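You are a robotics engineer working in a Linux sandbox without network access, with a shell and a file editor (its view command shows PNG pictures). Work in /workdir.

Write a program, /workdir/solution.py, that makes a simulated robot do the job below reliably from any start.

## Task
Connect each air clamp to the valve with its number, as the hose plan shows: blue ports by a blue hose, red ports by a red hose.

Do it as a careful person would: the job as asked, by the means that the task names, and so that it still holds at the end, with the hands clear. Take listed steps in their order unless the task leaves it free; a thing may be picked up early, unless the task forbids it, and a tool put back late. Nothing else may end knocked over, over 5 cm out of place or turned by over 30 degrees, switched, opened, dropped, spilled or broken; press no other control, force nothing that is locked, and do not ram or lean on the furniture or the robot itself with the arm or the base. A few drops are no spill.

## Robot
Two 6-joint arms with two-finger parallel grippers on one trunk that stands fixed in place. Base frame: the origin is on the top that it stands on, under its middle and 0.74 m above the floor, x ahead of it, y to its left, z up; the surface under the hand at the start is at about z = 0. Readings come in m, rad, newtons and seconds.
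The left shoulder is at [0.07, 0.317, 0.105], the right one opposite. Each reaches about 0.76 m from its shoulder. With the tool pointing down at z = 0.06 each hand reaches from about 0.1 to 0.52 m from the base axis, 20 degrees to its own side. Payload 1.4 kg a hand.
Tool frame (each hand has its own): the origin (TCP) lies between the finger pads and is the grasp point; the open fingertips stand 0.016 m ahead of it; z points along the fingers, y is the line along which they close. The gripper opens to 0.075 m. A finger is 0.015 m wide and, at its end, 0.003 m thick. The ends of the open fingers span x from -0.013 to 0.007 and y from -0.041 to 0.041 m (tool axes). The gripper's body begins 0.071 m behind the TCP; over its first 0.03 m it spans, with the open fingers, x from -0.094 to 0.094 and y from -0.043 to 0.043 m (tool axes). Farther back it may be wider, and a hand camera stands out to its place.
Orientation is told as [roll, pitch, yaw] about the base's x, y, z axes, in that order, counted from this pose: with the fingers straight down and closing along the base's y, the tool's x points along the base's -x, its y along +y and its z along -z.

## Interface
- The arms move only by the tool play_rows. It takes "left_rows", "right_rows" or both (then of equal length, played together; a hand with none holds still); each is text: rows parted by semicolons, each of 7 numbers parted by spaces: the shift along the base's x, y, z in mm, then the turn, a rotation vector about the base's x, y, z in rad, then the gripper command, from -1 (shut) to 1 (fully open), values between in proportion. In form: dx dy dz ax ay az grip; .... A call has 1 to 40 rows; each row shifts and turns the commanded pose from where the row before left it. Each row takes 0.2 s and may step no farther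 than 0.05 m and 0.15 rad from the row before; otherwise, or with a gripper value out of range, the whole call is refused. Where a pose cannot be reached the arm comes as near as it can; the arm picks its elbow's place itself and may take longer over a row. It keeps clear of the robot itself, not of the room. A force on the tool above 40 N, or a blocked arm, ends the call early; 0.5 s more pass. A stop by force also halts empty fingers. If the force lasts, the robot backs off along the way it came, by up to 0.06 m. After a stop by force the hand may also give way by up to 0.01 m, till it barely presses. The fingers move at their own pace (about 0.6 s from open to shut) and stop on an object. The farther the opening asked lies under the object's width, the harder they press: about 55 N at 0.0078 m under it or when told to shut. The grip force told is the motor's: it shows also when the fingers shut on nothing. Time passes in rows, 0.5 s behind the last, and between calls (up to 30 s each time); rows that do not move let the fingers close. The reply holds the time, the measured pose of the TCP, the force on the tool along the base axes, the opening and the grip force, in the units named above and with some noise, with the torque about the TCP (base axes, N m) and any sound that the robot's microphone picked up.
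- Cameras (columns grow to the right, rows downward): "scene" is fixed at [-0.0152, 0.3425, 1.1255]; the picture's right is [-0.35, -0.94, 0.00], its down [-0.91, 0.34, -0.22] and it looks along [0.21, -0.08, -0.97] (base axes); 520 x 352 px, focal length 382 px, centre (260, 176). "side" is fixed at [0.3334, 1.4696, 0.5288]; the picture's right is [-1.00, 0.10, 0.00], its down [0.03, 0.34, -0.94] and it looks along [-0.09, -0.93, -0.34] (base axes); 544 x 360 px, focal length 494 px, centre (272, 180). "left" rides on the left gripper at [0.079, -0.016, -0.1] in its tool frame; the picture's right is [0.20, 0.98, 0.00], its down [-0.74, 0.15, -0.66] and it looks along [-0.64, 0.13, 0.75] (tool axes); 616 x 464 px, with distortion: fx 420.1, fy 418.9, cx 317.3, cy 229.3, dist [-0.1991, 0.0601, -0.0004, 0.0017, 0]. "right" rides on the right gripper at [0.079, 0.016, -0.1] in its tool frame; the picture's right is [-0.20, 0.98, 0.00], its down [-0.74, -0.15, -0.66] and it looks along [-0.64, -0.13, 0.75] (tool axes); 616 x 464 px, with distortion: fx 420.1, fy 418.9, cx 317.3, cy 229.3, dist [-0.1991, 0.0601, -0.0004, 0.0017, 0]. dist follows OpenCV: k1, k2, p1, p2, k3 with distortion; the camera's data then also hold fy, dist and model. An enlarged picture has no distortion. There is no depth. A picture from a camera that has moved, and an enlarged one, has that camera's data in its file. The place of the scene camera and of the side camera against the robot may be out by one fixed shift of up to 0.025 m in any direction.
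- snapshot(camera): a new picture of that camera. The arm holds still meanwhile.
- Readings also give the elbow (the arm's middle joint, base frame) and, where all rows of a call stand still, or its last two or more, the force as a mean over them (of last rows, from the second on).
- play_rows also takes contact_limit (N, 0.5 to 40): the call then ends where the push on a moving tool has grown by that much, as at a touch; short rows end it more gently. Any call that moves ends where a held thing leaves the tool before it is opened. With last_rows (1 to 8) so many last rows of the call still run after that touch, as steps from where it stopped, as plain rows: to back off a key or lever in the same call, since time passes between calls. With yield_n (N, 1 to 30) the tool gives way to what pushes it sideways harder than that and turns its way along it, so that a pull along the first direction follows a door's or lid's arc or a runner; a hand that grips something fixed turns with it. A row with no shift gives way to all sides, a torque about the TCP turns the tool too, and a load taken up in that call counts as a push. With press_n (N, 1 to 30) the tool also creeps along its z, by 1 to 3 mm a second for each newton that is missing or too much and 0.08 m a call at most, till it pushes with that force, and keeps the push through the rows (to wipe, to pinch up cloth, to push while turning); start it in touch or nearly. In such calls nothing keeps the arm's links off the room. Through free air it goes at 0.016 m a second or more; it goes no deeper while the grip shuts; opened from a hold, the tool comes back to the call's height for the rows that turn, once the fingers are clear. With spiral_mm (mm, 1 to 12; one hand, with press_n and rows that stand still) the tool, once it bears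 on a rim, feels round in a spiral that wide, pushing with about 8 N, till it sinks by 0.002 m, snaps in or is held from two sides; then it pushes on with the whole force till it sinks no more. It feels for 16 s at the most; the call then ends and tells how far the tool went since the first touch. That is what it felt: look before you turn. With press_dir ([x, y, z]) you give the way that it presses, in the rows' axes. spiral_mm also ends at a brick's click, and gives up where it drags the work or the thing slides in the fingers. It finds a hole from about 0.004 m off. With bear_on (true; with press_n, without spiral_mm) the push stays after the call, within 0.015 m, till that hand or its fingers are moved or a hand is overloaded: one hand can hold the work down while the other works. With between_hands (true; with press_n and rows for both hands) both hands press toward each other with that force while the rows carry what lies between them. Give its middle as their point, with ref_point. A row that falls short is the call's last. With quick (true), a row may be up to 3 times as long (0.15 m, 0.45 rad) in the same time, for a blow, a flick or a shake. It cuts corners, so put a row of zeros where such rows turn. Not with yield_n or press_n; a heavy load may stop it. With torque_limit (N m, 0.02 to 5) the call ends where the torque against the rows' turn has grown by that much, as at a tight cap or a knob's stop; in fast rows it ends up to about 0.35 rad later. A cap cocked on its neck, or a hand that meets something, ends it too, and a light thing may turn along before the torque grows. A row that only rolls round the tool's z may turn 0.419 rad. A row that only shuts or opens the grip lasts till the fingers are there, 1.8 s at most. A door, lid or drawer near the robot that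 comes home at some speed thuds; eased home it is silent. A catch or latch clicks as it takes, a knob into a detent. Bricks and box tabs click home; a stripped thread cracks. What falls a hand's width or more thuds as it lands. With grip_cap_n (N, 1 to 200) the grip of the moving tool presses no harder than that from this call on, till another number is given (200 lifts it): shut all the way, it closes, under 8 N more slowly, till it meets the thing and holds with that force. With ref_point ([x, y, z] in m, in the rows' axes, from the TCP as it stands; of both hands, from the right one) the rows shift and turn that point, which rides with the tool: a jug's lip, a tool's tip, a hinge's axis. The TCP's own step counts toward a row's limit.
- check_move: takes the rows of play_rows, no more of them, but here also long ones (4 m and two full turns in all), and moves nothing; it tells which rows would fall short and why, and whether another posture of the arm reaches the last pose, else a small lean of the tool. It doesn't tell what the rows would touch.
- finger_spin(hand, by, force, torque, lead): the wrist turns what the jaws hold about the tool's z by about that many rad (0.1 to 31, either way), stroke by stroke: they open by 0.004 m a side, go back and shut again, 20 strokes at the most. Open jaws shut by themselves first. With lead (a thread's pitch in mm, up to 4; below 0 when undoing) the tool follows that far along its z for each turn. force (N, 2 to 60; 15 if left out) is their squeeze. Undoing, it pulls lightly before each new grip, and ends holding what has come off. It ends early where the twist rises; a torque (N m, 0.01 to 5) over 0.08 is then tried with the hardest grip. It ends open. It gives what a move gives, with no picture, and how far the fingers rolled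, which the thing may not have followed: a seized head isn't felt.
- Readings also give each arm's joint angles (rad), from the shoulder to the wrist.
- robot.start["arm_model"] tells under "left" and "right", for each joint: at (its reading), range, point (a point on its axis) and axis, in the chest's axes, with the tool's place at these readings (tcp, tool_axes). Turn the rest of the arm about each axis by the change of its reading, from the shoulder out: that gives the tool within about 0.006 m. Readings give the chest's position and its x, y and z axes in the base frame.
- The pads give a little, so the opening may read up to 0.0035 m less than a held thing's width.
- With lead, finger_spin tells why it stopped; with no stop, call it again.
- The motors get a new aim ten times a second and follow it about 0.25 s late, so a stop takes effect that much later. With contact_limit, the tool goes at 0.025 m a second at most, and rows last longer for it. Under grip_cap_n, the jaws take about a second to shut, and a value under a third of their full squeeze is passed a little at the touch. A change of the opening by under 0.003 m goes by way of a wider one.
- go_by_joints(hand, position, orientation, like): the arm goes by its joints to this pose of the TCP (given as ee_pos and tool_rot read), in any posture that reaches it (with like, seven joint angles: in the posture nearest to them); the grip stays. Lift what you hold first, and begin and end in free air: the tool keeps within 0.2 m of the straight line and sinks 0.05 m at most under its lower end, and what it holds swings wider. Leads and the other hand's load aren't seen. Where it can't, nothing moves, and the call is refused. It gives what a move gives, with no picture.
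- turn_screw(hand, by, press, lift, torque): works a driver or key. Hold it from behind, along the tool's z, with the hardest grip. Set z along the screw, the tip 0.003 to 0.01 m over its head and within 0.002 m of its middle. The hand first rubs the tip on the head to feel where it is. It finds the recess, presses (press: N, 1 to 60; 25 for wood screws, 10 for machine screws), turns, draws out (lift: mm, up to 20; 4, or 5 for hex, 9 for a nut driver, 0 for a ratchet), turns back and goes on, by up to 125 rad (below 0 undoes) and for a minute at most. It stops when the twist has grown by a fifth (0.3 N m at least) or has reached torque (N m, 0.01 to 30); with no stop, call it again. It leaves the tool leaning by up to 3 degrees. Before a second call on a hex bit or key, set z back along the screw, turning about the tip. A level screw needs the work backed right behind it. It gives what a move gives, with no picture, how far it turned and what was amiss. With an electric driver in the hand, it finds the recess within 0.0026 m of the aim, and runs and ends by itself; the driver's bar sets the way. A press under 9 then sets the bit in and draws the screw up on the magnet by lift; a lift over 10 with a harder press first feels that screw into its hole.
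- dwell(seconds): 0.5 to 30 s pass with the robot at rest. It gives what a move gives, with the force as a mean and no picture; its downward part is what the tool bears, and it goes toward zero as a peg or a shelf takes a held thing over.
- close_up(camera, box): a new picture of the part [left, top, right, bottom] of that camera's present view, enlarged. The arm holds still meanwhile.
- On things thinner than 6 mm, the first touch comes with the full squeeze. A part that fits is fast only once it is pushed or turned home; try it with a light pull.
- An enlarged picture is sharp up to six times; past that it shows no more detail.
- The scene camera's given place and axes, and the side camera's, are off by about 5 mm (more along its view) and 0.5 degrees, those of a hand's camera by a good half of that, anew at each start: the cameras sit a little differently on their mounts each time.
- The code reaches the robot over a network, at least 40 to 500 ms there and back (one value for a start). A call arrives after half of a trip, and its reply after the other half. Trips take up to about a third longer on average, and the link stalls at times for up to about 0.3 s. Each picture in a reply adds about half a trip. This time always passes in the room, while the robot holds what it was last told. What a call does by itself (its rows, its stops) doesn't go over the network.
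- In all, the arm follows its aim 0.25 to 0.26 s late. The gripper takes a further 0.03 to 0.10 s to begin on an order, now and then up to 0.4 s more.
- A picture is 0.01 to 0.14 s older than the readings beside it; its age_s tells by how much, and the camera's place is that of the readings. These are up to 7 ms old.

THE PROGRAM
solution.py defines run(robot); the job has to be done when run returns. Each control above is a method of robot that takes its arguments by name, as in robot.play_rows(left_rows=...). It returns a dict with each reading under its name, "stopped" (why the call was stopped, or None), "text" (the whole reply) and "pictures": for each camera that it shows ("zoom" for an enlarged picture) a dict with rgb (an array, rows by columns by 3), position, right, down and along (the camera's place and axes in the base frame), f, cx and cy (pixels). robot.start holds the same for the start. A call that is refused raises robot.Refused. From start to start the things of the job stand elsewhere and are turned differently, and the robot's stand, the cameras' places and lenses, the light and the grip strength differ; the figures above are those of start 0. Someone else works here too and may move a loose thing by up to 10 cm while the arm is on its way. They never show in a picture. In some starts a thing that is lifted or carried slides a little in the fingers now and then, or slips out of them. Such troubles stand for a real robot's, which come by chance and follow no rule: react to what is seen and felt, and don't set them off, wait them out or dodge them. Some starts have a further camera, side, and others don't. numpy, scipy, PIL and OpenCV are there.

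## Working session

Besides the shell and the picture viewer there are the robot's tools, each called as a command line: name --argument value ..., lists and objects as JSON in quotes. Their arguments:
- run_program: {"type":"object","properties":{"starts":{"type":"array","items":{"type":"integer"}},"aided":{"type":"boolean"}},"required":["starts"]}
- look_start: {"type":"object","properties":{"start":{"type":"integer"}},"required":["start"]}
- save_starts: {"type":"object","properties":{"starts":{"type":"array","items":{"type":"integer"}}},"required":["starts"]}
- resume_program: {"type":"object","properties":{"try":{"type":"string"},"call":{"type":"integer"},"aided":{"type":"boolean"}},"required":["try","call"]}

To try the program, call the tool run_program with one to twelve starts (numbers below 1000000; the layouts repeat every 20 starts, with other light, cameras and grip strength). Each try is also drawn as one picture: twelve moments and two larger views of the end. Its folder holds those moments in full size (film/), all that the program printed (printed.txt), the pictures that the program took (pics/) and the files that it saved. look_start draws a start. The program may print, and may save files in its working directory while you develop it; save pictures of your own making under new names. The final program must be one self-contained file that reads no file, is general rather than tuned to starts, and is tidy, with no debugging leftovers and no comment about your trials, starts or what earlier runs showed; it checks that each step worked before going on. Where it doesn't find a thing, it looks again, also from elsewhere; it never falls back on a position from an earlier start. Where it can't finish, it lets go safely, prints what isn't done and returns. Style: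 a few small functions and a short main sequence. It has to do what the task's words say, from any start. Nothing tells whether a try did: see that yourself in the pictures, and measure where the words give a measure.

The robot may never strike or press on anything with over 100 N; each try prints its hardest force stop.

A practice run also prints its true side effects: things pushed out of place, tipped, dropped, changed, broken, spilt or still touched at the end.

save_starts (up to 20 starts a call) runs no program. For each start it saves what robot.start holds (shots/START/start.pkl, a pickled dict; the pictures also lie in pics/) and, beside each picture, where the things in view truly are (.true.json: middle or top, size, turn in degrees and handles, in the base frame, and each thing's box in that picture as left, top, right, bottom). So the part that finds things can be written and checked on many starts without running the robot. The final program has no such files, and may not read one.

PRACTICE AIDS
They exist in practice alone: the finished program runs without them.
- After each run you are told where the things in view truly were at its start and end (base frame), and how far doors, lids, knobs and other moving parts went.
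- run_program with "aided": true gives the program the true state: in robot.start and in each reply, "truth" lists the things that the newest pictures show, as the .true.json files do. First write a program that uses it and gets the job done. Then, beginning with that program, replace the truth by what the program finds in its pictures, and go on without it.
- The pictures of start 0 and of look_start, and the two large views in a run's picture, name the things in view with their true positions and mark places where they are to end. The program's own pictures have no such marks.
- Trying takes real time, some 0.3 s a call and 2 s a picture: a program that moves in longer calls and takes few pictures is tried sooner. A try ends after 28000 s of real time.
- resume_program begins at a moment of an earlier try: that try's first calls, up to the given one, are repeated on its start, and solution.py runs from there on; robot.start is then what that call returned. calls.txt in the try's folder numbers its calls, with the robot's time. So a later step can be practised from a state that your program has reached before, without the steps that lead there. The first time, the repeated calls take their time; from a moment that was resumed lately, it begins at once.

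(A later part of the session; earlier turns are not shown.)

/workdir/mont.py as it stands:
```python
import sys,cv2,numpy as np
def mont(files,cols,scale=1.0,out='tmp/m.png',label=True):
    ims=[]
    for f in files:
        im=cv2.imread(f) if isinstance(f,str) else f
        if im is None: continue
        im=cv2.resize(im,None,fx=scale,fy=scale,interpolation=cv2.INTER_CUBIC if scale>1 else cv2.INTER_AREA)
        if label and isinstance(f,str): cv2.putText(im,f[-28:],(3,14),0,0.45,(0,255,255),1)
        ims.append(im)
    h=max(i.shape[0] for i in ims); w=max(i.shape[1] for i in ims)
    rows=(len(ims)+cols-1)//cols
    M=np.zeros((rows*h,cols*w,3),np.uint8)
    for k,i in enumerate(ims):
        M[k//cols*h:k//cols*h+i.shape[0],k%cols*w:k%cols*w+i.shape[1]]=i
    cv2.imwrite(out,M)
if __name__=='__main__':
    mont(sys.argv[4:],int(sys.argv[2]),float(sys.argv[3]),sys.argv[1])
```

run_program --starts '[0]' --aided true

```text
start 0: the program ran to its end; ended at 3 s after 8 calls; force stops 0; side effects: none; picture: runs/002_start0/film.png
truly, at the start (base frame, m): blue clamp hose middle [0.164, 0.512, 0.003]; blue hose plug middle [0.128, 0.403, 0.007], turned 172.0 degrees; blue hose plug middle [0.168, 0.398, 0.007], turned 172.0 degrees; red clamp hose middle [0.336, 0.607, 0.003]; red hose plug middle [0.293, 0.501, 0.007], turned 165.0 degrees; red hose plug middle [0.333, 0.493, 0.007], turned 169.0 degrees; blue clamp hose middle [0.402, 0.596, 0.003]; blue hose plug middle [0.386, 0.484, 0.007], turned 178.0 degrees; blue hose plug middle [0.424, 0.482, 0.007], turned -177.0 degrees; red clamp hose middle [0.52, 0.646, 0.003]; red hose plug middle [0.472, 0.542, 0.007], turned 165.0 degrees; red hose plug middle [0.511, 0.532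, 0.007], turned 165.0 degrees; blue clamp hose middle [0.209, -0.124, 0.003]; blue hose plug middle [0.162, -0.021, 0.007], turned 16.0 degrees; blue hose plug middle [0.2, -0.008, 0.007], turned 15.0 degrees; red clamp hose middle [0.294, -0.137, 0.003]
truly, at the end (base frame, m): blue clamp hose middle [0.164, 0.512, 0.003]; blue hose plug middle [0.128, 0.403, 0.007], turned 172.0 degrees; blue hose plug middle [0.168, 0.398, 0.007], turned 172.0 degrees; red clamp hose middle [0.336, 0.607, 0.003]; red hose plug middle [0.293, 0.501, 0.007], turned 165.0 degrees; red hose plug middle [0.333, 0.493, 0.007], turned 169.0 degrees; blue clamp hose middle [0.402, 0.596, 0.003]; blue hose plug middle [0.386, 0.484, 0.007], turned 178.0 degrees; blue hose plug middle [0.424, 0.482, 0.007], turned -177.0 degrees; red clamp hose middle [0.52, 0.646, 0.003]; red hose plug middle [0.472, 0.542, 0.007], turned 165.0 degrees; red hose plug middle [0.511, 0.532, 0.007], turned 165.0 degrees; blue clamp hose middle [0.209, -0.124, 0.003]; blue hose plug middle [0.162, -0.021, 0.007], turned 16.0 degrees; blue hose plug middle [0.2, -0.008, 0.007], turned 15.0 degrees; red clamp hose middle [0.294, -0.137, 0.003]
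, 0.007], [0.188, 0.587, 0.002], [0.161, 0.594, 0.002], [0.132, 0.425, 0.007]], 'top_z': 0.007}, {'name': 'blue hose plug', 'centre': [0.128, 0.403, 0.007], 'size': [0.015, 0.013, 0.047], 'yaw': 172.0, 'tilt': 90, 'foot_top_z': [-0.003, 0.017]}, {'name': 'blue hose plug', 'centre': [0.168, 0.398, 0.007], 'size': [0.015, 0.013, 0.047], 'yaw': 172.0, 'tilt': 90, 'foot_top_z': [-0.003, 0.017]}, {'name': 'red clamp hose', 'centre': [0.336, 0.607, 0.003], 'corners': [[0.337, 0.514, 0.007], [0.366, 0.677, 0.002], [0.339, 0.687, 0.002], [0.298, 0.522, 0.007]], 'top_z': 0.007}, {'name': 'red hose plug', 'centre': [0.293, 0.501, 0.007], 'size': [0.015, 0.013, 0.047], 'yaw': 165.0, 'tilt': 90, 'foot_top_z': [-0.003, 0.017]}, {'name': 'red hose plug', 'centre': [0.333, 0.493, 0.007], 'size': [0.015, 0.013, 0.047], 'yaw': 169.0, 'tilt': 90, 'foot_top_z': [-0.003, 0.017]}, {'name': 'blue clamp hose', 'centre': [0.402, 0.596, 0.003], 'corners': [[0.387, 0.506, 0.007], [0.423, 0.504, 0.007], [0.41, 0.676, 0.002], [0.381, 0.673, 0.002]], 'top_z': 0.007}, {'name': 'blue hose plug', 'centre': [0.386, 0.484, 0.007], 'size': [0.015, 0.013, 0.047], 'yaw': 178.0, 'tilt': 90, 'foot_top_z': [-0.003, 0.017]}, {'name': 'blue hose plug', 'centre': [0.424, 0.482, 0.007], 'size': [0.015, 0.013, 0.047], 'yaw': -177.0, 'tilt': 90, 'foot_top_z': [-0.003, 0.017]}, {'name': 'red clamp hose', 'centre': [0.52, 0.646, 0.003], 'corners': [[0.516, 0.553, 0.007], [0.553, 0.714, 0.002], [0.527, 0.725, 0.002], [0.478, 0.563, 0.007]], 'top_z': 0.007}, {'name': 'red hose plug', 'centre': [0.472, 0.542, 0.007], 'size': [0.015, 0.013, 0.047], 'yaw': 165.0, 'tilt': 90, 'foot_top_z': [-0.003, 0.017]}, {'name': 'red hose plug', 'centre': [0.511, 0.532, 0.007], 'size': [0.015, 0.013, 0.047], 'yaw': 165.0, 'tilt': 90, 'foot_top_z':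 [-0.003, 0.017]}, {'name': 'blue clamp hose', 'centre': [0.209, -0.124, 0.003], 'corners': [[0.214, -0.2, 0.002], [0.245, -0.191, 0.002], [0.206, -0.028, 0.007], [0.168, -0.042, 0.007]], 'top_z': 0.007}, {'name': 'blue hose plug', 'centre': [0.162, -0.021, 0.007], 'size': [0.015, 0.013, 0.047], 'yaw': 16.0, 'tilt': 90, 'foot_top_z': [-0.003, 0.017]}, {'name': 'blue hose plug', 'centre': [0.2, -0.008, 0.007], 'size': [0.015, 0.013, 0.047], 'yaw': 15.0, 'tilt': 90, 'foot_top_z': [-0.003, 0.017]}, {'name': 'red clamp hose', 'centre': [0.294, -0.137, 0.003], 'corners': [[0.293, -0.219, 0.002], [0.332, -0.052, 0.007], [0.293, -0.043, 0.007], [0.266, -0.211, 0.002]], 'top_z': 0.007}]
```

```bash
cd /workdir; ls runs/002_start0 runs/002_start0/*; head -c 3000 runs/002_start0/printed.txt; cat runs/002_start0/calls.txt; python3 mont.py tmp/a.png 3 1 runs/002_start0/pics/*zoom*.png
```

```text
runs/002_start0/calls.txt
runs/002_start0/film.png
runs/002_start0/printed.txt
runs/002_start0/solution.py

runs/002_start0:
calls.txt
film
film.png
pics
printed.txt
solution.py

runs/002_start0/film:
00_0s.png
01_0s.png
02_0s.png
03_0s.png
04_0s.png
05_0s.png
06_3s.png
07_3s.png
08_3s.png
09_3s.png
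10_3s.png
11_3s.png

runs/002_start0/pics:
000_left.json
000_left.png
000_right.json
000_right.png
000_scene.json
000_scene.png
000_side.json
000_side.png
001_zoom.json
001_zoom.png
002_zoom.json
002_zoom.png
003_zoom.json
003_zoom.png
004_zoom.json
004_zoom.png
005_zoom.json
005_zoom.png
006_zoom.json
006_zoom.png
007_left.json
007_left.png
2.71 times; it has an f, cx and cy of its own
{'position': array([-0.0152,  0.3425,  1.1255]), 'right': array([-0.3526, -0.9358,  0.    ]), 'down': array([-0.9123,  0.3438, -0.2224]), 'along': array([ 0.2081, -0.0784, -0.9749]), 'f': 1034.9, 'cx': 287.1, 'cy': 287.0, 'age_s': 0.038} (352, 520, 3)
dict_keys(['stopped', 'text', 'taken', 'truth', 'pictures']) taken
time: 2.8
left_ee_pos: [0.1592, 0.5392, 0.1801]
left_tool_rot: [0.011, 0.003, 0.005]
left_force: [-1.4, -1.0, -1.5]
left_moment: [-0.02, 0.01, 0.03]
left_gripper_width: 0.0749
left_grip_force: 0.1
left_joint angles: [-1.026, 0.04, 0.0, 1.566, 1.529, 1.58, -1.021]
left_elbow: [0.0793, 0.3242, 0.3687]
left hand out of reach, approached as far as the arm can: row 2 (row 2: joint 4 at its end (1 is at the shoulder); short by 0.015 m and 0.0 rad)
right_ee_pos: [0.3989, -0.2973, 0.1309]
right_tool_rot: [0.005, -0.007, -0.003]
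right_force: [-0.7, 0.0, -0.5]
right_moment: [0.0, -0.03, -0.04]
right_gripper_width: 0.075
right_grip_force: 0.1
right_joint angles: [0.005, 0.433, 0.0, 1.272, 1.431, 1.566, 0.009]
right_elbow: [0.194, -0.2978, 0.345]
left joints allow a turn about the tool's z of: [1.047, -3.316]
chest position: [-0.0, 0.0001, 0.105]
chest axes: [[1.0, 0.0, 0.0], [0.0, 1.0, 0.0], [0.0, 0.0, 1.0]] dict_keys([]) [{'name': 'blue clamp hose', 'centre': [0.164, 0.512, 0.003], 'corners': [[0.171, 0.419, 0.007], [0.188, 0.587, 0.002], [0.161, 0.594, 0.002], [0.132, 0.425, 0.007]], 'top_z': 0.007}, {'name': 'blue hose plug', 'centre': [0.128, 0.403, 0.007], 'size': [0.015, 0.013, 0.047], 'yaw': 172.0, 'tilt': 90, 'foot_top_z': [-0.003, 0.017]}, {'name': 'blue hose plug', 'centre': [0.168, 0.398, 0.007], 'size': [0.015, 0.013, 0.047], 'yaw': 172.0, 'tilt': 90, 'foot_top_z': [-0.003, 0.017]}, {'name': 'red clamp hose', 'centre': [0.336, 0.607, 0.003], 'corners': [[0.337, 0.514, 0.007], [0.366, 0.677, 0.002], [0.339, 0.687, 0.002], [0.298, 0.522, 0.007]], 'top_z': 0.007}, {'name': 'red hose plug', 'centre': [0.293, 0.501, 0.007], 'size': [0.015, 0.013, 0.047], 'yaw': 165.0, 'tilt': 90, 'foot_top_z': [-0.003, 0.017]}, {'name': 'red hose plug', 'centre': [0.333, 0.493, 0.007], 'size': [0.015, 0.013, 0.047], 'yaw': 169.0, 'tilt': 90, 'foot_top_z': [-0.003, 0.017]}, {'name': 'blue clamp hose', 'centre': [0.402, 0.596, 0.003], 'corners': [[0.387, 0.506, 0.007], [0.423, 0.504, 0.007], [0.41, 0.676, 0.002], [0.381, 0.673, 0.002]], 'top_z': 0.007}, {'name': 'blue hose plug', 'centre': [0.386, 0.484, 0.007], 'size': [0.015, 0.013, 0.047], 'yaw': 178.0, 'tilt': 90, 'foot_top_z': [-0.003, 0.017]}, {'name': 'blue hose plug', 'centre': [0.424, 0.482, 0.007], 'size': [0.015, 0.013, 0.047], 'yaw': -177.0, 'tilt':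 90, 'foot_top_z': [-0.003, 0.017]}, {'name': 'red clamp hose', 'centre': [0.52, 0.646, 0.003], 'corners': [[0.516, 0.553, 0.007], [0.553, 0.714, 0.002], [0.527, 0.725, 0.002], [0.478, 0.563, 0.007]], 'top_z': 0.007}, {'name': 'red hose plug', 'centre': [0.472, 0.542, 0.007], 'size': [0.015, 0.013, 0.047]1 0.1 s close_up
2 0.4 s close_up
3 0.6 s close_up
4 0.8 s close_up
5 1.1 s close_up
6 1.4 s close_up
7 1.6 s snapshot
8 2.8 s play_rows
```

View /workdir/tmp/a.png

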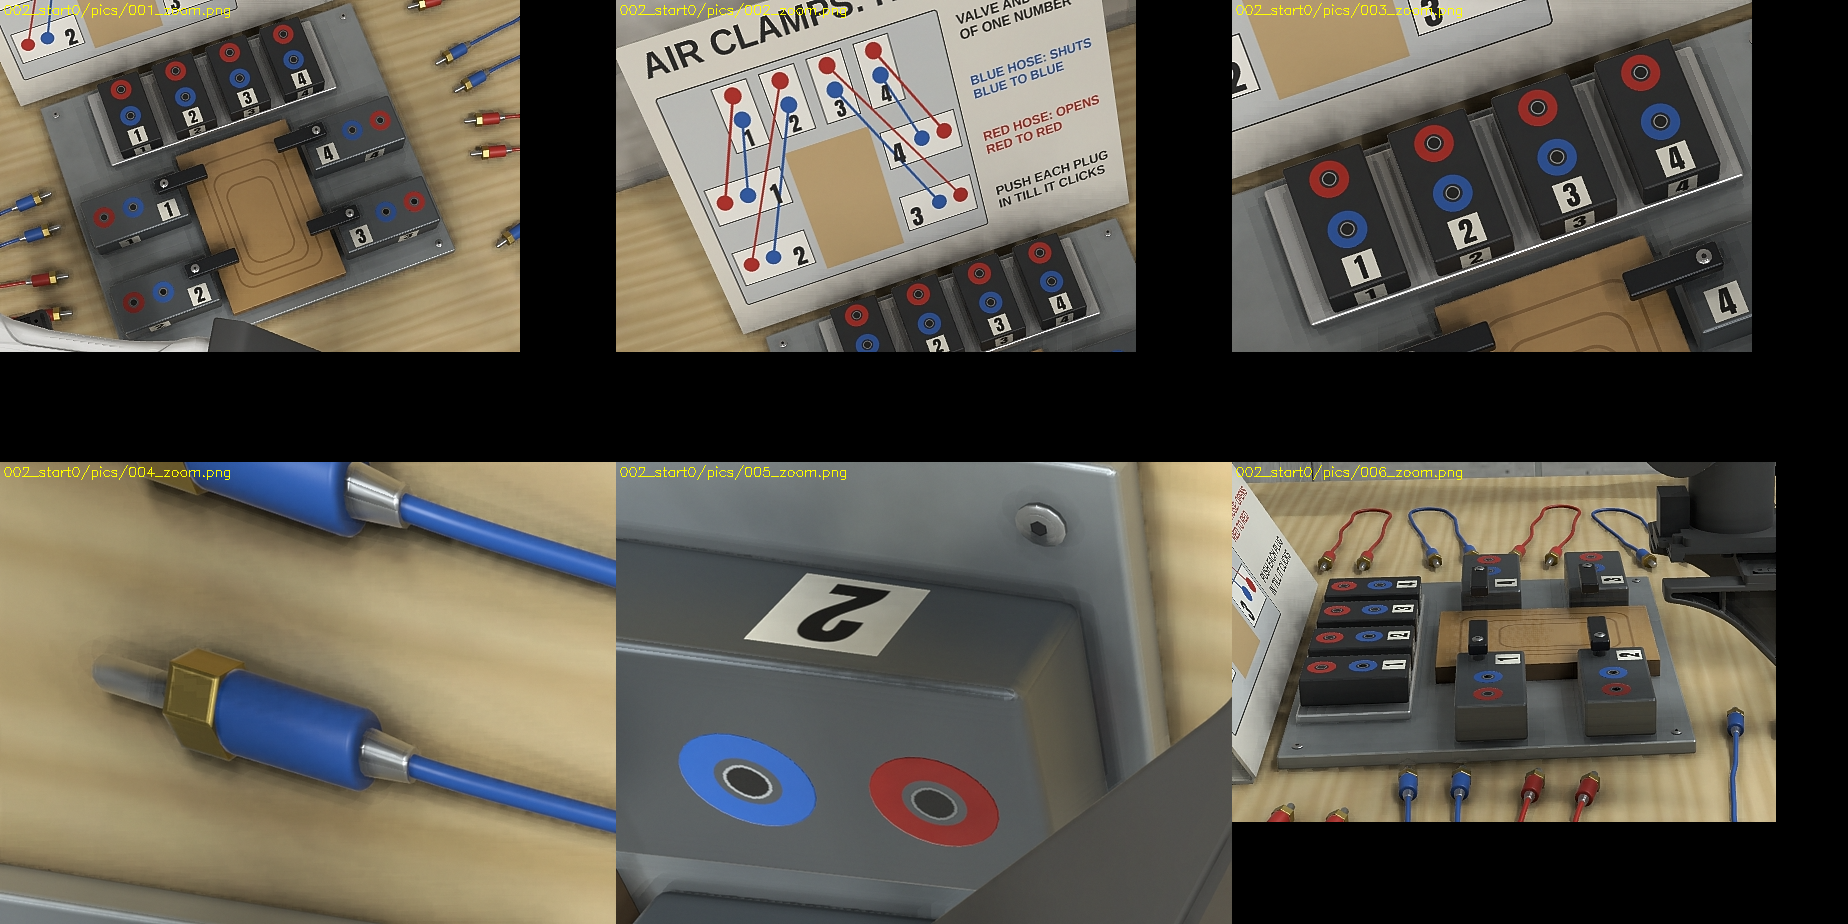

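```bash
cd /workdir; cat > solution.py <<'E'
import numpy as np, os, sys, time, pickle
def show(r,tag=''):
    print(tag,r['time'],r['left_ee_pos'],r['left_tool_rot'],r['left_force'],r['left_gripper_width'],r['stopped'])
def run(robot):
    print(os.getcwd(), os.path.exists('/workdir/mont.py'), os.listdir('.'), sys.version, os.cpu_count())
    t=time.time()
    robot.close_up(camera='side',box=[230,90,380,230])
    print('pic',time.time()-t)
    def go(rows,**k):
        t=time.time()
        r=robot.play_rows(left_rows=';'.join(rows),**k); show(r,rows[0]+' x%d %.1fs'%(len(rows),time.time()-t)); return r
    r=go(['0 0 0 0 0 0 1']); print(r.keys())
    go(['20 0 0 0 0 0 1']*5)
    go(['0 0 0 0 0 0 1'])
    go(['0 0 0 0 0 0 1']*3)
    for i in range(6): go(['1 0 0 0 0 0 1'])
    for i in range(6): go(['-1 0 0 0 0 0 1'])
    for i in range(6): go(['0 1 0 0 0 0 1'])
    for i in range(6): go(['0 -1 0 0 0 0 1'])
    for i in range(6): go(['0 0 -1 0 0 0 1'])
    for i in range(6): go(['0 0 1 0 0 0 1'])
    go(['0 20 0 0 0 0 1']*5)
    r=robot.snapshot(camera='side')
    robot.close_up(camera='side',box=[180,80,360,260])
    go(['0 0 0 0 0 -0.13 1']*12)
    robot.close_up(camera='side',box=[150,80,330,260])
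    go(['0 0 0 0 0 0 -1'])
    robot.close_up(camera='side',box=[150,80,330,260])
    robot.snapshot(camera='left')
    go(['0 0 0 0 0 0 -0.5'])
    robot.snapshot(camera='left')
    print(robot.check_move(left_rows='0 0 0 0.5 0 0 1')['text'])
E
```

```text
(no output)
```

run_program --starts '[0]'

```text
start 0: the program ran to its end; ended at 45 s after 52 calls; force stops 0; side effects: none; picture: runs/003_start0/film.png
truly, at the start (base frame, m): blue clamp hose middle [0.164, 0.512, 0.003]; blue hose plug middle [0.128, 0.403, 0.007], turned 172.0 degrees; blue hose plug middle [0.168, 0.398, 0.007], turned 172.0 degrees; red clamp hose middle [0.336, 0.607, 0.003]; red hose plug middle [0.293, 0.501, 0.007], turned 165.0 degrees; red hose plug middle [0.333, 0.493, 0.007], turned 169.0 degrees; blue clamp hose middle [0.402, 0.596, 0.003]; blue hose plug middle [0.386, 0.484, 0.007], turned 178.0 degrees; blue hose plug middle [0.424, 0.482, 0.007], turned -177.0 degrees; red clamp hose middle [0.52, 0.646, 0.003]; red hose plug middle [0.472, 0.542, 0.007], turned 165.0 degrees; red hose plug middle [0.511, 0.532, 0.007], turned 165.0 degrees; blue clamp hose middle [0.209, -0.124, 0.003]; blue hose plug middle [0.162, -0.021, 0.007], turned 16.0 degrees; blue hose plug middle [0.2, -0.008, 0.007], turned 15.0 degrees; red clamp hose middle [0.294, -0.137, 0.003]
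truly, at the end (base frame, m): blue clamp hose middle [0.164, 0.512, 0.003]; blue hose plug middle [0.128, 0.403, 0.007], turned 172.0 degrees; blue hose plug middle [0.168, 0.398, 0.007], turned 172.0 degrees; red clamp hose middle [0.336, 0.607, 0.003]; red hose plug middle [0.293, 0.501, 0.007], turned 165.0 degrees; red hose plug middle [0.333, 0.493, 0.007], turned 169.0 degrees; blue clamp hose middle [0.402, 0.596, 0.003]; blue hose plug middle [0.386, 0.484, 0.007], turned 178.0 degrees; blue hose plug middle [0.424, 0.482, 0.007], turned -177.0 degrees; red clamp hose middle [0.52, 0.646, 0.003]; red hose plug middle [0.472, 0.542, 0.007], turned 165.0 degrees; red hose plug middle [0.511, 0.532, 0.007], turned 165.0 degrees; blue clamp hose middle [0.209, -0.124, 0.003]; blue hose plug middle [0.162, -0.021, 0.007], turned 16.0 degrees; blue hose plug middle [0.2, -0.008, 0.007], turned 15.0 degrees; red clamp hose middle [0.294, -0.137, 0.003]
0 0 0 0 1 x1 0.8s 19.5 [0.2578, 0.5435, 0.1353] [0.005, 0.005, 0.012] [-0.8, -0.9, 0.0] 0.0749 None
0 1 0 0 0 0 1 x1 0.7s 20.4 [0.2587, 0.5444, 0.1355] [0.007, 0.005, 0.013] [-1.3, -1.2, -0.8] 0.0749 None
0 -1 0 0 0 0 1 x1 0.7s 21.3 [0.259, 0.5441, 0.1356] [0.007, 0.005, 0.011] [0.3, 1.3, -0.1] 0.0749 None
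0 -1 0 0 0 0 1 x1 1.2s 22.1 [0.259, 0.544, 0.1356] [0.007, 0.005, 0.011] [0.1, 0.9, -0.1] 0.0749 None
0 -1 0 0 0 0 1 x1 0.8s 23.0 [0.2586, 0.5427, 0.135] [0.004, 0.007, 0.009] [1.6, 2.0, 0.0] 0.0749 None
0 -1 0 0 0 0 1 x1 0.7s 23.9 [0.2585, 0.5418, 0.1349] [0.004, 0.007, 0.007] [0.4, 1.3, 0.4] 0.0749 None
0 -1 0 0 0 0 1 x1 0.8s 24.7 [0.2586, 0.5403, 0.1343] [0.004, 0.009, 0.004] [1.0, 1.6, 0.7] 0.0749 None
0 -1 0 0 0 0 1 x1 0.8s 25.6 [0.258, 0.5393, 0.1349] [0.004, 0.007, 0.002] [1.2, 1.4, -0.2] 0.0749 None
0 0 -1 0 0 0 1 x1 0.9s 26.5 [0.2584, 0.5391, 0.1347] [0.004, 0.007, 0.002] [1.3, 1.7, 0.6] 0.0749 None
0 0 -1 0 0 0 1 x1 1.3s 27.4 [0.2583, 0.539, 0.1343] [0.004, 0.007, 0.002] [0.7, 0.7, 1.5] 0.0749 None
0 0 -1 0 0 0 1 x1 0.9s 28.3 [0.2582, 0.5392, 0.1325] [0.004, 0.007, 0.004] [2.7, 1.0, 0.7] 0.0749 None
0 0 -1 0 0 0 1 x1 0.8s 29.1 [0.2581, 0.5393, 0.1322] [0.004, 0.007, 0.004] [0.7, 0.5, 1.0] 0.0749 None
0 0 -1 0 0 0 1 x1 0.7s 30.0 [0.2586, 0.5399, 0.1309] [0.005, 0.005, 0.004] [0.2, 1.2, 0.8] 0.0749 None
0 0 -1 0 0 0 1 x1 0.8s 30.9 [0.2584, 0.5395, 0.13] [0.006, 0.007, 0.004] [0.4, 1.1, 0.7] 0.0749 None
0 0 1 0 0 0 1 x1 0.8s 31.8 [0.2584, 0.5393, 0.1302] [0.006, 0.007, 0.002] [-0.3, 1.1, 0.2] 0.0749 None
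0 0 1 0 0 0 1 x1 1.2s 32.6 [0.258, 0.5395, 0.1308] [0.006, 0.007, 0.004] [-0.5, -0.2, -0.8] 0.0749 None
0 0 1 0 0 0 1 x1 0.9s 33.5 [0.2584, 0.5394, 0.1316] [0.005, 0.005, 0.003] [-0.8, 0.3, -0.2] 0.0749 None
0 0 1 0 0 0 1 x1 0.8s 34.4 [0.2584, 0.5399, 0.133] [0.007, 0.003, 0.004] [-0.5, -0.4, -1.2] 0.0749 None
0 0 1 0 0 0 1 x1 0.8s 35.2 [0.2591, 0.5406, 0.135] [0.009, 0.001, 0.004] [-1.0, -0.7, -1.0] 0.0749 None
0 0 1 0 0 0 1 x1 0.9s 36.3 [0.2593, 0.5408, 0.136] [0.01, 0.001, 0.004] [0.8, 0.4, -0.3] 0.0749 None
0 20 0 0 0 0 1 x5 1.5s 38.0 [0.2578, 0.6389, 0.1348] [0.01, 0.004, 0.012] [-1.9, -2.7, -0.6] 0.0749 None
0 0 0 0 0 -0.13 1 x12 2.2s 40.9 [0.2583, 0.6387, 0.1348] [0.006, 0.007, -1.106] [2.0, 2.6, 1.0] 0.0749 None
0 0 0 0 0 0 -1 x1 1.1s 42.6 [0.2586, 0.6398, 0.1362] [0.007, 0.007, -1.112] [0.0, -0.3, -0.1] 0.0 None
0 0 0 0 0 0 -0.5 x1 0.9s 44.2 [0.2586, 0.6392, 0.1357] [0.007, 0.007, -1.112] [0.5, 0.7, 0.4] 0.0187 None
every row is in reach
```

```bash
cd /workdir; head -28 runs/003_start0/printed.txt; ls runs/003_start0/pics/*.png; python3 mont.py tmp/a.png 3 1 $(ls runs/003_start0/pics/*.png | tail -n +5 | grep -v side)
```

```text
/workdir/runs/003_start0 True ['.link', 'solution.py', 'printed.txt', 'pics'] 3.13.15 (main, Aug  5 2026, 12:25:43) [GCC 15.3.0] 2
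pic 1.0640976428985596
0 0 0 0 0 0 1 x1 0.8s 1.1 [0.1584, 0.5395, 0.1359] [0.008, 0.006, 0.007] [-0.1, 0.0, -0.4] 0.0749 None
dict_keys(['stopped', 'text', 'time', 'left_ee_pos', 'left_tool_rot', 'left_force', 'left_mean force', 'left_moment', 'left_gripper_width', 'left_grip_force', 'left_joint angles', 'left_elbow', 'right_ee_pos', 'right_tool_rot', 'right_force', 'right_mean force', 'right_moment', 'right_gripper_width', 'right_grip_force', 'right_joint angles', 'right_elbow', "left joints allow a turn about the tool's z of", 'chest position', 'chest axes', 'pictures'])
20 0 0 0 0 0 1 x5 1.4s 2.7 [0.2594, 0.5398, 0.1363] [0.009, 0.002, 0.002] [-0.8, -1.5, -0.9] 0.0749 None
0 0 0 0 0 0 1 x1 0.7s 3.6 [0.2591, 0.5402, 0.1367] [0.009, 0.002, 0.002] [-1.2, -0.6, -0.3] 0.0749 None
0 0 0 0 0 0 1 x3 1.1s 4.8 [0.2592, 0.5402, 0.1367] [0.009, 0.002, 0.002] [-0.7, -1.5, -1.1] 0.0749 None
1 0 0 0 0 0 1 x1 0.8s 5.7 [0.2595, 0.5397, 0.1368] [0.009, 0.002, 0.002] [0.5, -0.1, 0.1] 0.0749 None
1 0 0 0 0 0 1 x1 1.2s 6.6 [0.2604, 0.5387, 0.1362] [0.009, 0.002, 0.002] [-0.4, 0.4, -0.8] 0.0749 None
1 0 0 0 0 0 1 x1 0.8s 7.5 [0.2615, 0.5391, 0.1353] [0.007, 0.004, 0.002] [-1.7, -1.3, -1.2] 0.0749 None
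1 0 0 0 0 0 1 x1 0.9s 8.3 [0.2628, 0.5394, 0.1352] [0.007, 0.004, 0.002] [-2.7, -0.6, -1.6] 0.0749 None
1 0 0 0 0 0 1 x1 0.7s 9.2 [0.2638, 0.54, 0.1362] [0.009, 0.002, 0.002] [0.5, 1.0, 0.4] 0.0749 None
1 0 0 0 0 0 1 x1 0.7s 10.0 [0.2649, 0.5394, 0.1361] [0.007, 0.002, 0.002] [-1.4, -0.7, -0.8] 0.0749 None
-1 0 0 0 0 0 1 x1 0.8s 10.9 [0.2644, 0.5396, 0.136] [0.007, 0.004, 0.002] [0.2, 0.9, 0.5] 0.0749 None
-1 0 0 0 0 0 1 x1 1.1s 11.7 [0.263, 0.5395, 0.1353] [0.005, 0.005, 0.003] [0.9, 1.8, 1.4] 0.0749 None
-1 0 0 0 0 0 1 x1 0.9s 12.6 [0.2621, 0.5392, 0.1357] [0.005, 0.005, 0.005] [1.1, 1.6, 1.6] 0.0749 None
-1 0 0 0 0 0 1 x1 0.8s 13.4 [0.2612, 0.5388, 0.135] [0.003, 0.007, 0.007] [3.1, 1.1, 1.4] 0.0749 None
-1 0 0 0 0 0 1 x1 0.8s 14.3 [0.2603, 0.539, 0.1352] [0.003, 0.007, 0.009] [3.5, 1.1, 1.0] 0.0749 None
-1 0 0 0 0 0 1 x1 0.8s 15.2 [0.26, 0.5393, 0.1352] [0.004, 0.007, 0.01] [0.0, 1.1, -0.3] 0.0749 None
0 1 0 0 0 0 1 x1 0.8s 16.0 [0.2585, 0.5389, 0.1356] [0.004, 0.007, 0.01] [-0.3, -0.9, -0.3] 0.0749 None
0 1 0 0 0 0 1 x1 1.2s 16.9 [0.2583, 0.5399, 0.1354] [0.005, 0.007, 0.01] [-0.5, -1.3, -0.8] 0.0749 None
0 1 0 0 0 0 1 x1 0.7s 17.8 [0.2588, 0.5421, 0.1363] [0.007, 0.004, 0.01] [-1.2, -1.2, -1.3] 0.0749 None
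0 1 0 0 0 0 1 x1 0.9s 18.7 [0.2585, 0.5426, 0.1361] [0.007, 0.004, 0.01] [-1.0, -1.1, -0.2] 0.0749 None
0 1 0 0 0 0 1 x1 0.8s 19.5 [0.2578, 0.5435, 0.1353] [0.005, 0.005, 0.012] [-0.8, -0.9, 0.0] 0.0749 None
0 1 0 0 0 0 1 x1 0.7s 20.4 [0.2587, 0.5444, 0.1355] [0.007, 0.005, 0.013] [-1.3, -1.2, -0.8] 0.0749 None
0 -1 0 0 0 0 1 x1 0.7s 21.3 [0.259, 0.5441, 0.1356] [0.007, 0.005, 0.011] [0.3, 1.3, -0.1] 0.0749 None
0 -1 0 0 0 0 1 x1 1.2s 22.1 [0.259, 0.544, 0.1356] [0.007, 0.005, 0.011] [0.1, 0.9, -0.1] 0.0749 None
0 -1 0 0 0 0 1 x1 0.8s 23.0 [0.2586, 0.5427, 0.135] [0.004, 0.007, 0.009] [1.6, 2.0, 0.0] 0.0749 None
runs/003_start0/pics/000_left.png
runs/003_start0/pics/000_right.png
runs/003_start0/pics/000_scene.png
runs/003_start0/pics/000_side.png
runs/003_start0/pics/001_zoom.png
runs/003_start0/pics/050_side.png
runs/003_start0/pics/051_zoom.png
runs/003_start0/pics/053_zoom.png
runs/003_start0/pics/055_zoom.png
runs/003_start0/pics/056_left.png
runs/003_start0/pics/059_left.png
```

View /workdir/tmp/a.png

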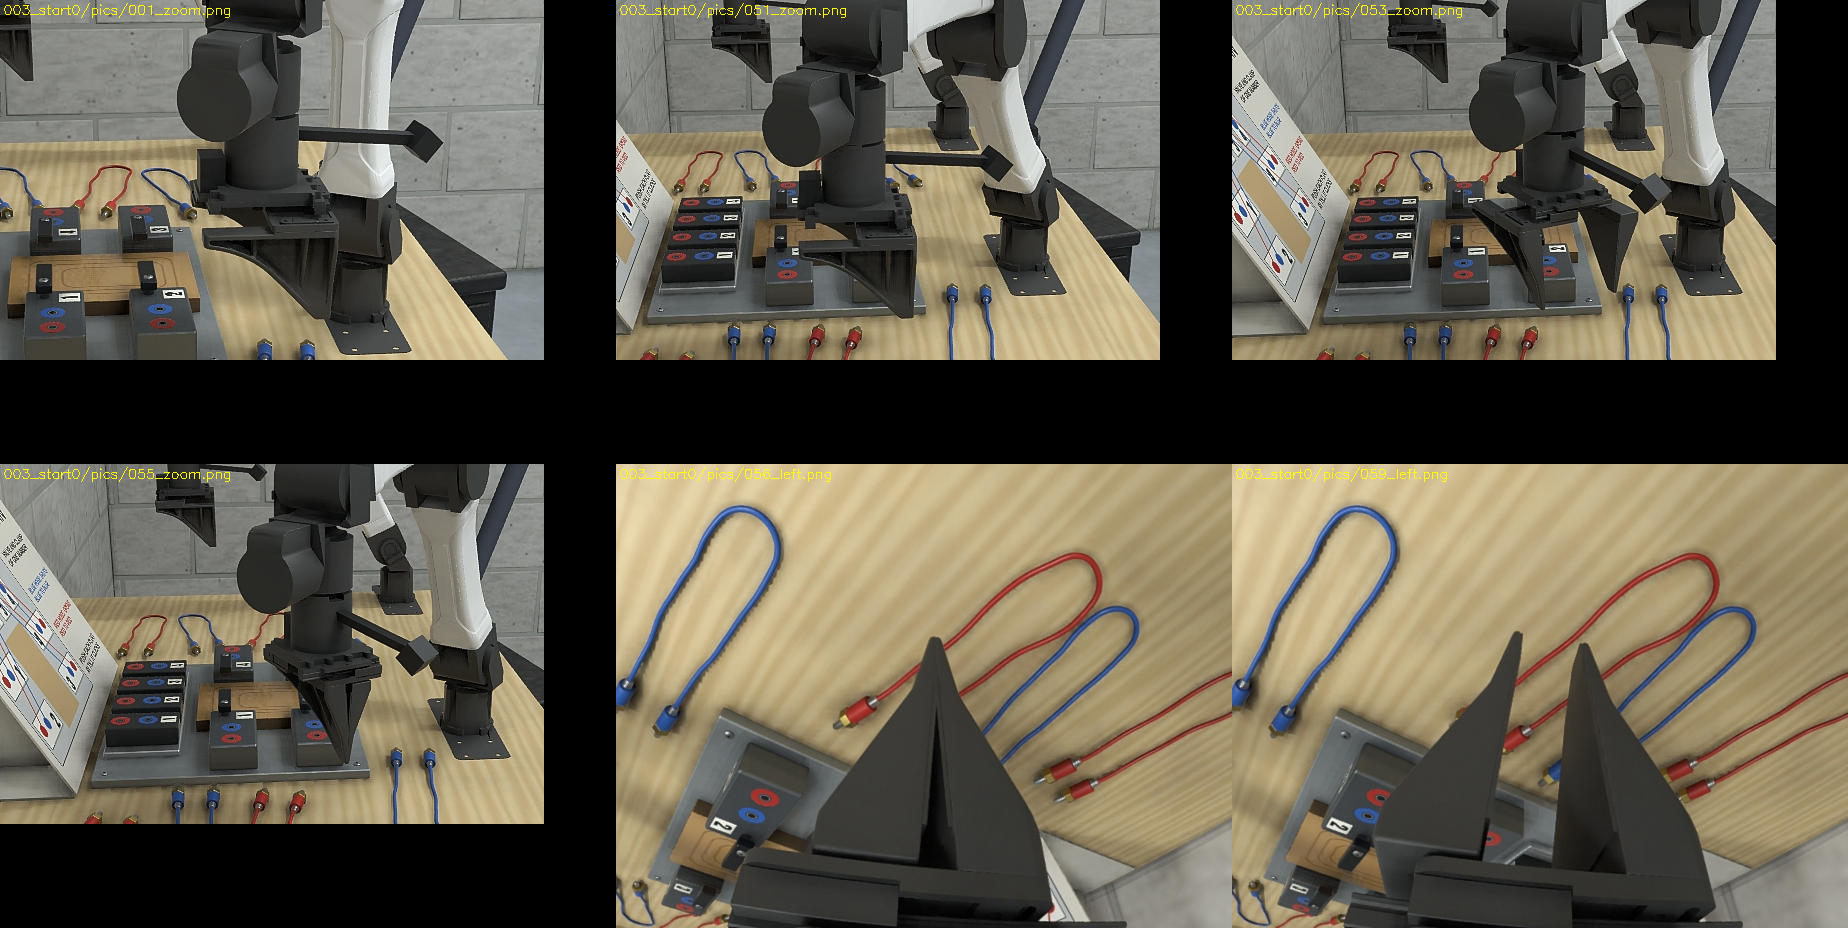

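```bash
cd /workdir; cat > lib.py <<'E'
import numpy as np, cv2, json, pickle
from scipy.spatial.transform import Rotation as Rot
R0=np.diag([-1.,1,-1])
def loadpic(path):
    p=json.load(open(path.replace('.png','.json')))
    p={k:(np.array(v) if isinstance(v,list) else v) for k,v in p.items()}
    p['rgb']=cv2.imread(path)[:,:,::-1].copy()
    return p
def project(p,X):
    X=np.asarray(X,float); d=X-p['position']
    z=d@p['along']; x=d@p['right']/z; y=d@p['down']/z
    if 'dist' in p:
        k1,k2,p1,p2,k3=p['dist']; r2=x*x+y*y; s=1+k1*r2+k2*r2*r2
        x,y=x*s+2*p1*x*y+p2*(r2+2*x*x), y*s+p1*(r2+2*y*y)+2*p2*x*y
    return np.stack([p['f']*x+p['cx'],p.get('fy',p['f'])*y+p['cy']],-1)
def rectify(p,o,u,v,w,h,res):
    a,b=np.meshgrid(np.arange(w)*res,np.arange(h)*res)
    X=np.array(o)+a[...,None]*np.array(u)+b[...,None]*np.array(v)
    m=project(p,X).astype(np.float32)
    return cv2.remap(p['rgb'],m[...,0],m[...,1],cv2.INTER_CUBIC)
def toolR(rpy): return Rot.from_euler('xyz',rpy).as_matrix()@R0
class Arm:
    def __init__(s,m,chest=(0,0,0.105)):
        k=[0,1,3,4,5,6]
        s.at=np.array(m['at'])[k]; s.rng=np.array(m['range'])[k]; s.pt=np.array(m['point'])[k]+chest; s.ax=np.array(m['axis'])[k]
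        s.ax/=np.linalg.norm(s.ax,axis=1)[:,None]
        s.tcp=np.array(m['tcp'])+chest; s.R=Rot.from_matrix(np.array(m['tool_axes']).T).as_matrix()
    def fk(s,q):
        R=np.eye(3); t=np.zeros(3); P=[];A=[]
        for i in range(6):
            P.append(R@s.pt[i]+t); A.append(R@s.ax[i])
            Ri=cv2.Rodrigues(s.ax[i]*(q[i]-s.at[i]))[0]
            t=R@(s.pt[i]-Ri@s.pt[i])+t; R=R@Ri
        return R@s.tcp+t,R@s.R,np.array(P),np.array(A)
    def ik(s,p,R,q,it=40):
        q=np.array(q,float)
        for _ in range(it):
            pp,RR,P,A=s.fk(q)
            e=np.r_[p-pp,0.2*cv2.Rodrigues(R@RR.T)[0].ravel()]
            if np.linalg.norm(e)<2e-4: break
            J=np.vstack([np.cross(A,pp-P).T,0.2*A.T])
            dq=np.linalg.solve(J.T@J+1e-4*np.eye(6),J.T@e)
            q=q+dq*min(1,0.5/np.abs(dq).max())
        return q,np.linalg.norm(e),np.minimum(q-s.rng[:,0],s.rng[:,1]-q)
E
python3 - <<'E'
from lib import *
p=loadpic('runs/003_start0/pics/051_zoom.png')
tcp=np.array([0.2578,0.6389,0.1348])
res=0.0003
im=rectify(p,tcp+[0.13,0.04,0.19],[-1,0,0],[0,0,-1],900,760,res)
im=(255*(im/255.)**0.55).astype(np.uint8)
for x in range(-12,14,2):
    c=int((0.13+x*0.01)/res); cv2.line(im,(c,0),(c,760),(0,255,0),1); cv2.putText(im,str(x),(c,12),0,0.4,(255,255,0))
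for z in range(-18,4,2):
    c=int((0.19+z*0.01)/res); cv2.line(im,(0,c),(900,c),(0,255,0),1); cv2.putText(im,str(z),(2,c),0,0.4,(255,255,0))
cv2.imwrite('tmp/a.png',im[:,:,::-1])
p=loadpic('runs/002_start0/pics/001_zoom.png')
im=rectify(p,[0.56,0.47,0.04],[0,-1,0],[-1,0,0],900,800,0.0005)
for x in range(16,58,4):
    c=int((0.56-x*0.01)/0.0005); cv2.line(im,(0,c),(900,c),(0,255,0),1); cv2.putText(im,str(x),(2,c),0,0.4,(255,255,0))
for y in range(4,48,4):
    c=int((0.47-y*0.01)/0.0005); cv2.line(im,(c,0),(c,900),(0,255,0),1); cv2.putText(im,str(y),(c,12),0,0.4,(255,255,0))
cv2.imwrite('tmp/b.png',im[:,:,::-1])
E
python3 mont.py tmp/a.png 2 1 tmp/a.png tmp/b.png
```

```text
(no output)
```

View /workdir/tmp/a.png

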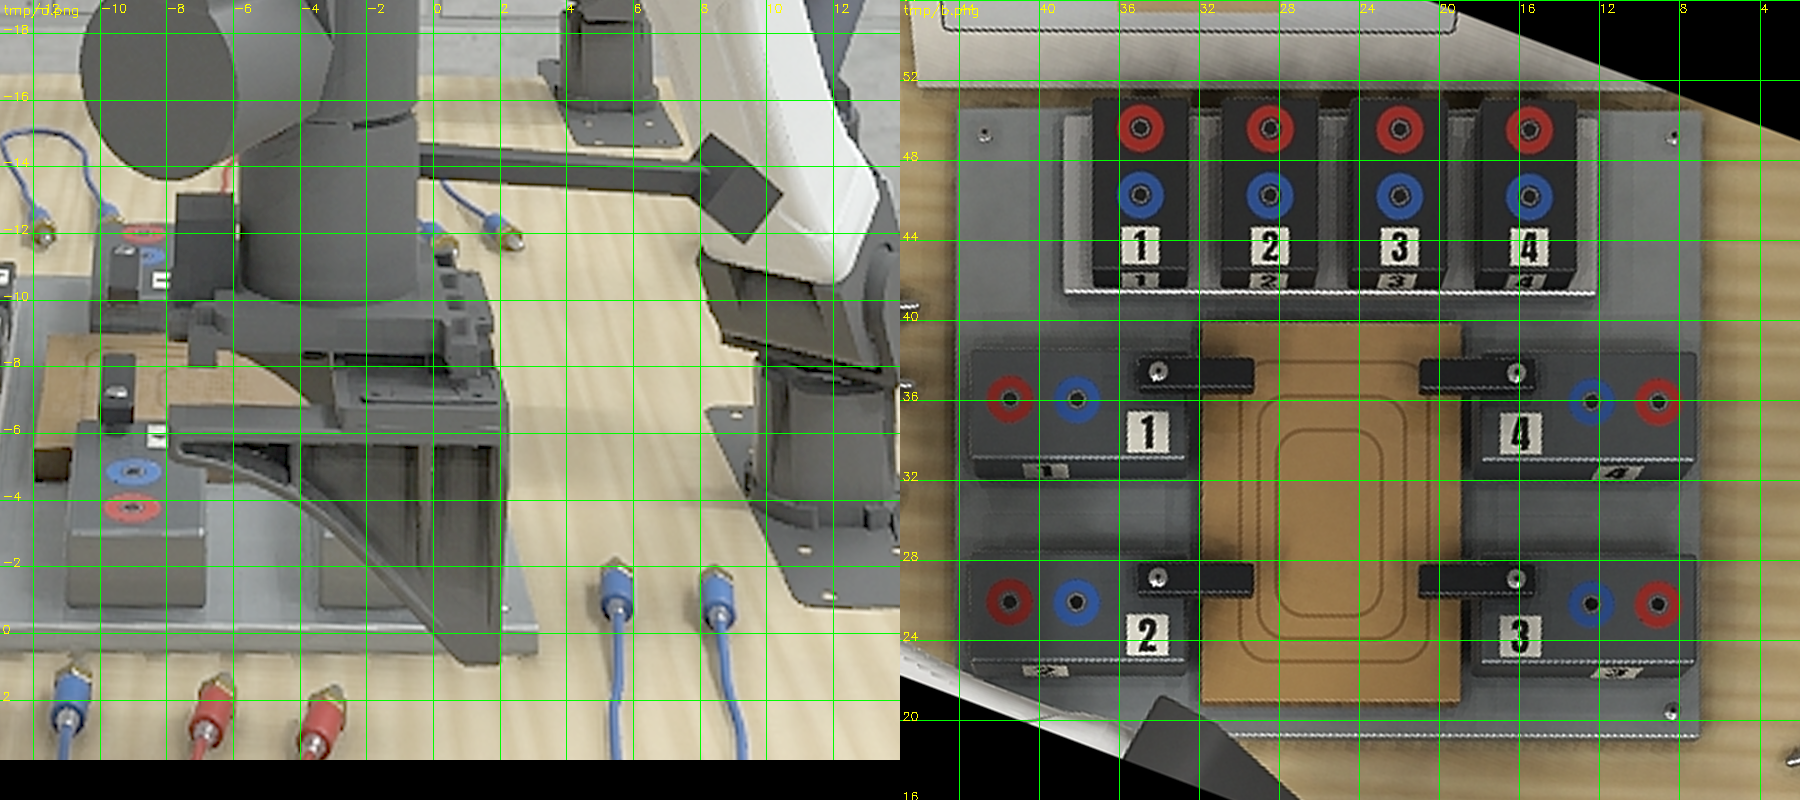

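```bash
cd /workdir; cat >> lib.py <<'E'
def Rtool(head,beta):
    """head: world direction of the tool's +x (camera side); beta: fingers lean toward it."""
    h=np.array([np.cos(head),np.sin(head),0]); d=np.array([0,0,-1.])
    z=np.cos(beta)*d+np.sin(beta)*h; x=np.cos(beta)*h-np.sin(beta)*d
    return np.stack([x,np.cross(z,x),z],1)
E
python3 - <<'E'
from lib import *
d=pickle.load(open('shots/0/start.pkl','rb'))
A=Arm(d['arm_model']['left'])
def ok(p,head,beta):
    al=np.arctan2(p[1]-0.3,p[0]-0.06)
    q0=[-al,0.8,1.5,0.9,1.57,0]
    hd=(np.radians(head)-al)%(2*np.pi)
    q0[5]=hd-np.pi
    q,e,m=A.ik(np.array(p),Rtool(np.radians(head),np.radians(beta)),q0)
    return e<1e-3 and m.min()>0.03,q,m
for z in (0.0,0.05,0.1):
  print('z',z)
  for p,heads in [((0.11,0.43),(-125,-90,-55)),((0.15,0.51),(-125,-90,-55)),((0.3,0.52),(-125,-90,-55)),((0.42,0.52),(-125,-90,-55)),((0.52,0.53),(-125,-90,-55)),((0.58,0.51),(-125,-90,-55)),((0.1,0.12),(55,90,125)),((0.18,0.0),(55,90,125)),((0.3,-0.02),(55,90,125)),((0.42,-0.02),(55,90,125)),((0.5,-0.03),(55,90,125)),((0.58,-0.02),(55,90,125))]:
    s=''
    for h in heads:
        b=[b for b in range(-60,45,5) if ok(p+(z,),h,b)[0]]
        s+=' %s: %s'%(h,(b[0],b[-1]) if b else None)
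    print(p,s)
print('ports')
for z in (0.07,0.12):
  for p in [(0.26,0.41),(0.36,0.41),(0.495,0.35),(0.495,0.15),(0.36,0.09),(0.26,0.09)]:
    s=''
    for h in (90,135,180,225,270):
        b=[b for b in range(-60,45,5) if ok(p+(z,),h,b)[0]]
        s+=' %s: %s'%(h,(b[0],b[-1]) if b else None)
    print(z,p,s)
E
```

```text
z 0.0
(0.11, 0.43)  -125: (-50, 40) -90: (-50, 40) -55: (-50, 40)
(0.15, 0.51)  -125: (-50, 40) -90: (-55, 40) -55: (-60, 40)
(0.3, 0.52)  -125: (-60, 25) -90: (-60, 35) -55: (-60, 40)
(0.42, 0.52)  -125: (-60, 10) -90: (-60, 20) -55: (-50, 40)
(0.52, 0.53)  -125: (-60, -10) -90: (-60, -10) -55: (-5, 40)
(0.58, 0.51)  -125: (-60, -25) -90: (-60, -40) -55: None
(0.1, 0.12)  55: (-60, 40) 90: (-45, 40) 125: (-50, 40)
(0.18, 0.0)  55: (-60, 40) 90: (-60, 25) 125: (-60, 25)
(0.3, -0.02)  55: (-60, 35) 90: (-60, 15) 125: (-60, 10)
(0.42, -0.02)  55: (-60, 25) 90: (-60, 0) 125: (-60, -5)
(0.5, -0.03)  55: None 90: (-60, -25) 125: (-60, -20)
(0.58, -0.02)  55: None 90: (-60, -55) 125: (-60, -35)
z 0.05
(0.11, 0.43)  -125: (-60, 40) -90: (-60, 40) -55: (-50, 40)
(0.15, 0.51)  -125: (-60, 30) -90: (-60, 35) -55: (-60, 40)
(0.3, 0.52)  -125: (-60, 15) -90: (-60, 25) -55: (-60, 40)
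(0.42, 0.52)  -125: (-60, 5) -90: (-60, 10) -55: (-45, 40)
(0.52, 0.53)  -125: (-60, -15) -90: (-60, -20) -55: None
(0.58, 0.51)  -125: (-60, -30) -90: (-60, -55) -55: None
(0.1, 0.12)  55: (-60, 40) 90: (-60, 40) 125: (-60, 40)
(0.18, 0.0)  55: (-60, 30) 90: (-60, 20) 125: (-60, 15)
(0.3, -0.02)  55: (-60, 25) 90: (-60, 10) 125: (-60, 5)
(0.42, -0.02)  55: (-50, 0) 90: (-60, -10) 125: (-60, -10)
(0.5, -0.03)  55: None 90: (-60, -30) 125: (-60, -25)
(0.58, -0.02)  55: None 90: (-60, -60) 125: (-60, -40)
z 0.1
(0.11, 0.43)  -125: (-60, 25) -90: (-60, 25) -55: (-50, 35)
(0.15, 0.51)  -125: (-60, 20) -90: (-60, 20) -55: (-60, 30)
(0.3, 0.52)  -125: (-60, 10) -90: (-60, 15) -55: (-60, 40)
(0.42, 0.52)  -125: (-60, -5) -90: (-60, 0) -55: (-25, 40)
(0.52, 0.53)  -125: (-60, -20) -90: (-60, -35) -55: None
(0.58, 0.51)  -125: (-60, -35) -90: None -55: None
(0.1, 0.12)  55: (-60, 30) 90: (-60, 20) 125: (-60, 25)
(0.18, 0.0)  55: (-60, 20) 90: (-60, 10) 125: (-60, 10)
(0.3, -0.02)  55: (-60, 10) 90: (-60, 0) 125: (-60, 0)
(0.42, -0.02)  55: None 90: (-60, -15) 125: (-60, -15)
(0.5, -0.03)  55: None 90: (-60, -40) 125: (-60, -30)
(0.58, -0.02)  55: None 90: None 125: (-60, -45)
ports
0.07 (0.26, 0.41)  90: (-10, 40) 135: (-55, 40) 180: (-60, 30) 225: (-60, 25) 270: (-60, 40)
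0.07 (0.36, 0.41)  90: (-20, 40) 135: (-60, 30) 180: (-60, 15) 225: (-60, 15) 270: (-60, 35)
0.07 (0.495, 0.35)  90: (-30, 40) 135: (-60, 0) 180: (-60, -5) 225: (-60, 0) 270: (-60, 25)
0.07 (0.495, 0.15)  90: (-60, 0) 135: (-60, -5) 180: (-60, -5) 225: (-60, -5) 270: (-10, 40)
0.07 (0.36, 0.09)  90: (-60, 15) 135: (-60, 10) 180: (-60, 10) 225: (-60, 40) 270: (10, 40)
0.07 (0.26, 0.09)  90: (-60, 25) 135: (-60, 20) 180: (-60, 25) 225: (-45, 40) 270: (35, 40)
0.12 (0.26, 0.41)  90: (-10, 40) 135: (-55, 30) 180: (-60, 15) 225: (-60, 15) 270: (-60, 25)
0.12 (0.36, 0.41)  90: (-20, 40) 135: (-60, 15) 180: (-60, 5) 225: (-60, 5) 270: (-60, 20)
0.12 (0.495, 0.35)  90: (10, 40) 135: (-60, -10) 180: (-60, -10) 225: (-60, -10) 270: None
0.12 (0.495, 0.15)  90: (-60, -25) 135: (-60, -15) 180: (-60, -15) 225: (-60, -20) 270: (10, 40)
0.12 (0.36, 0.09)  90: (-60, 5) 135: (-60, 0) 180: (-60, 0) 225: (-60, 20) 270: (10, 40)
0.12 (0.26, 0.09)  90: (-60, 10) 135: (-60, 5) 180: (-60, 10) 225: (-40, 40) 270: (35, 40)
```

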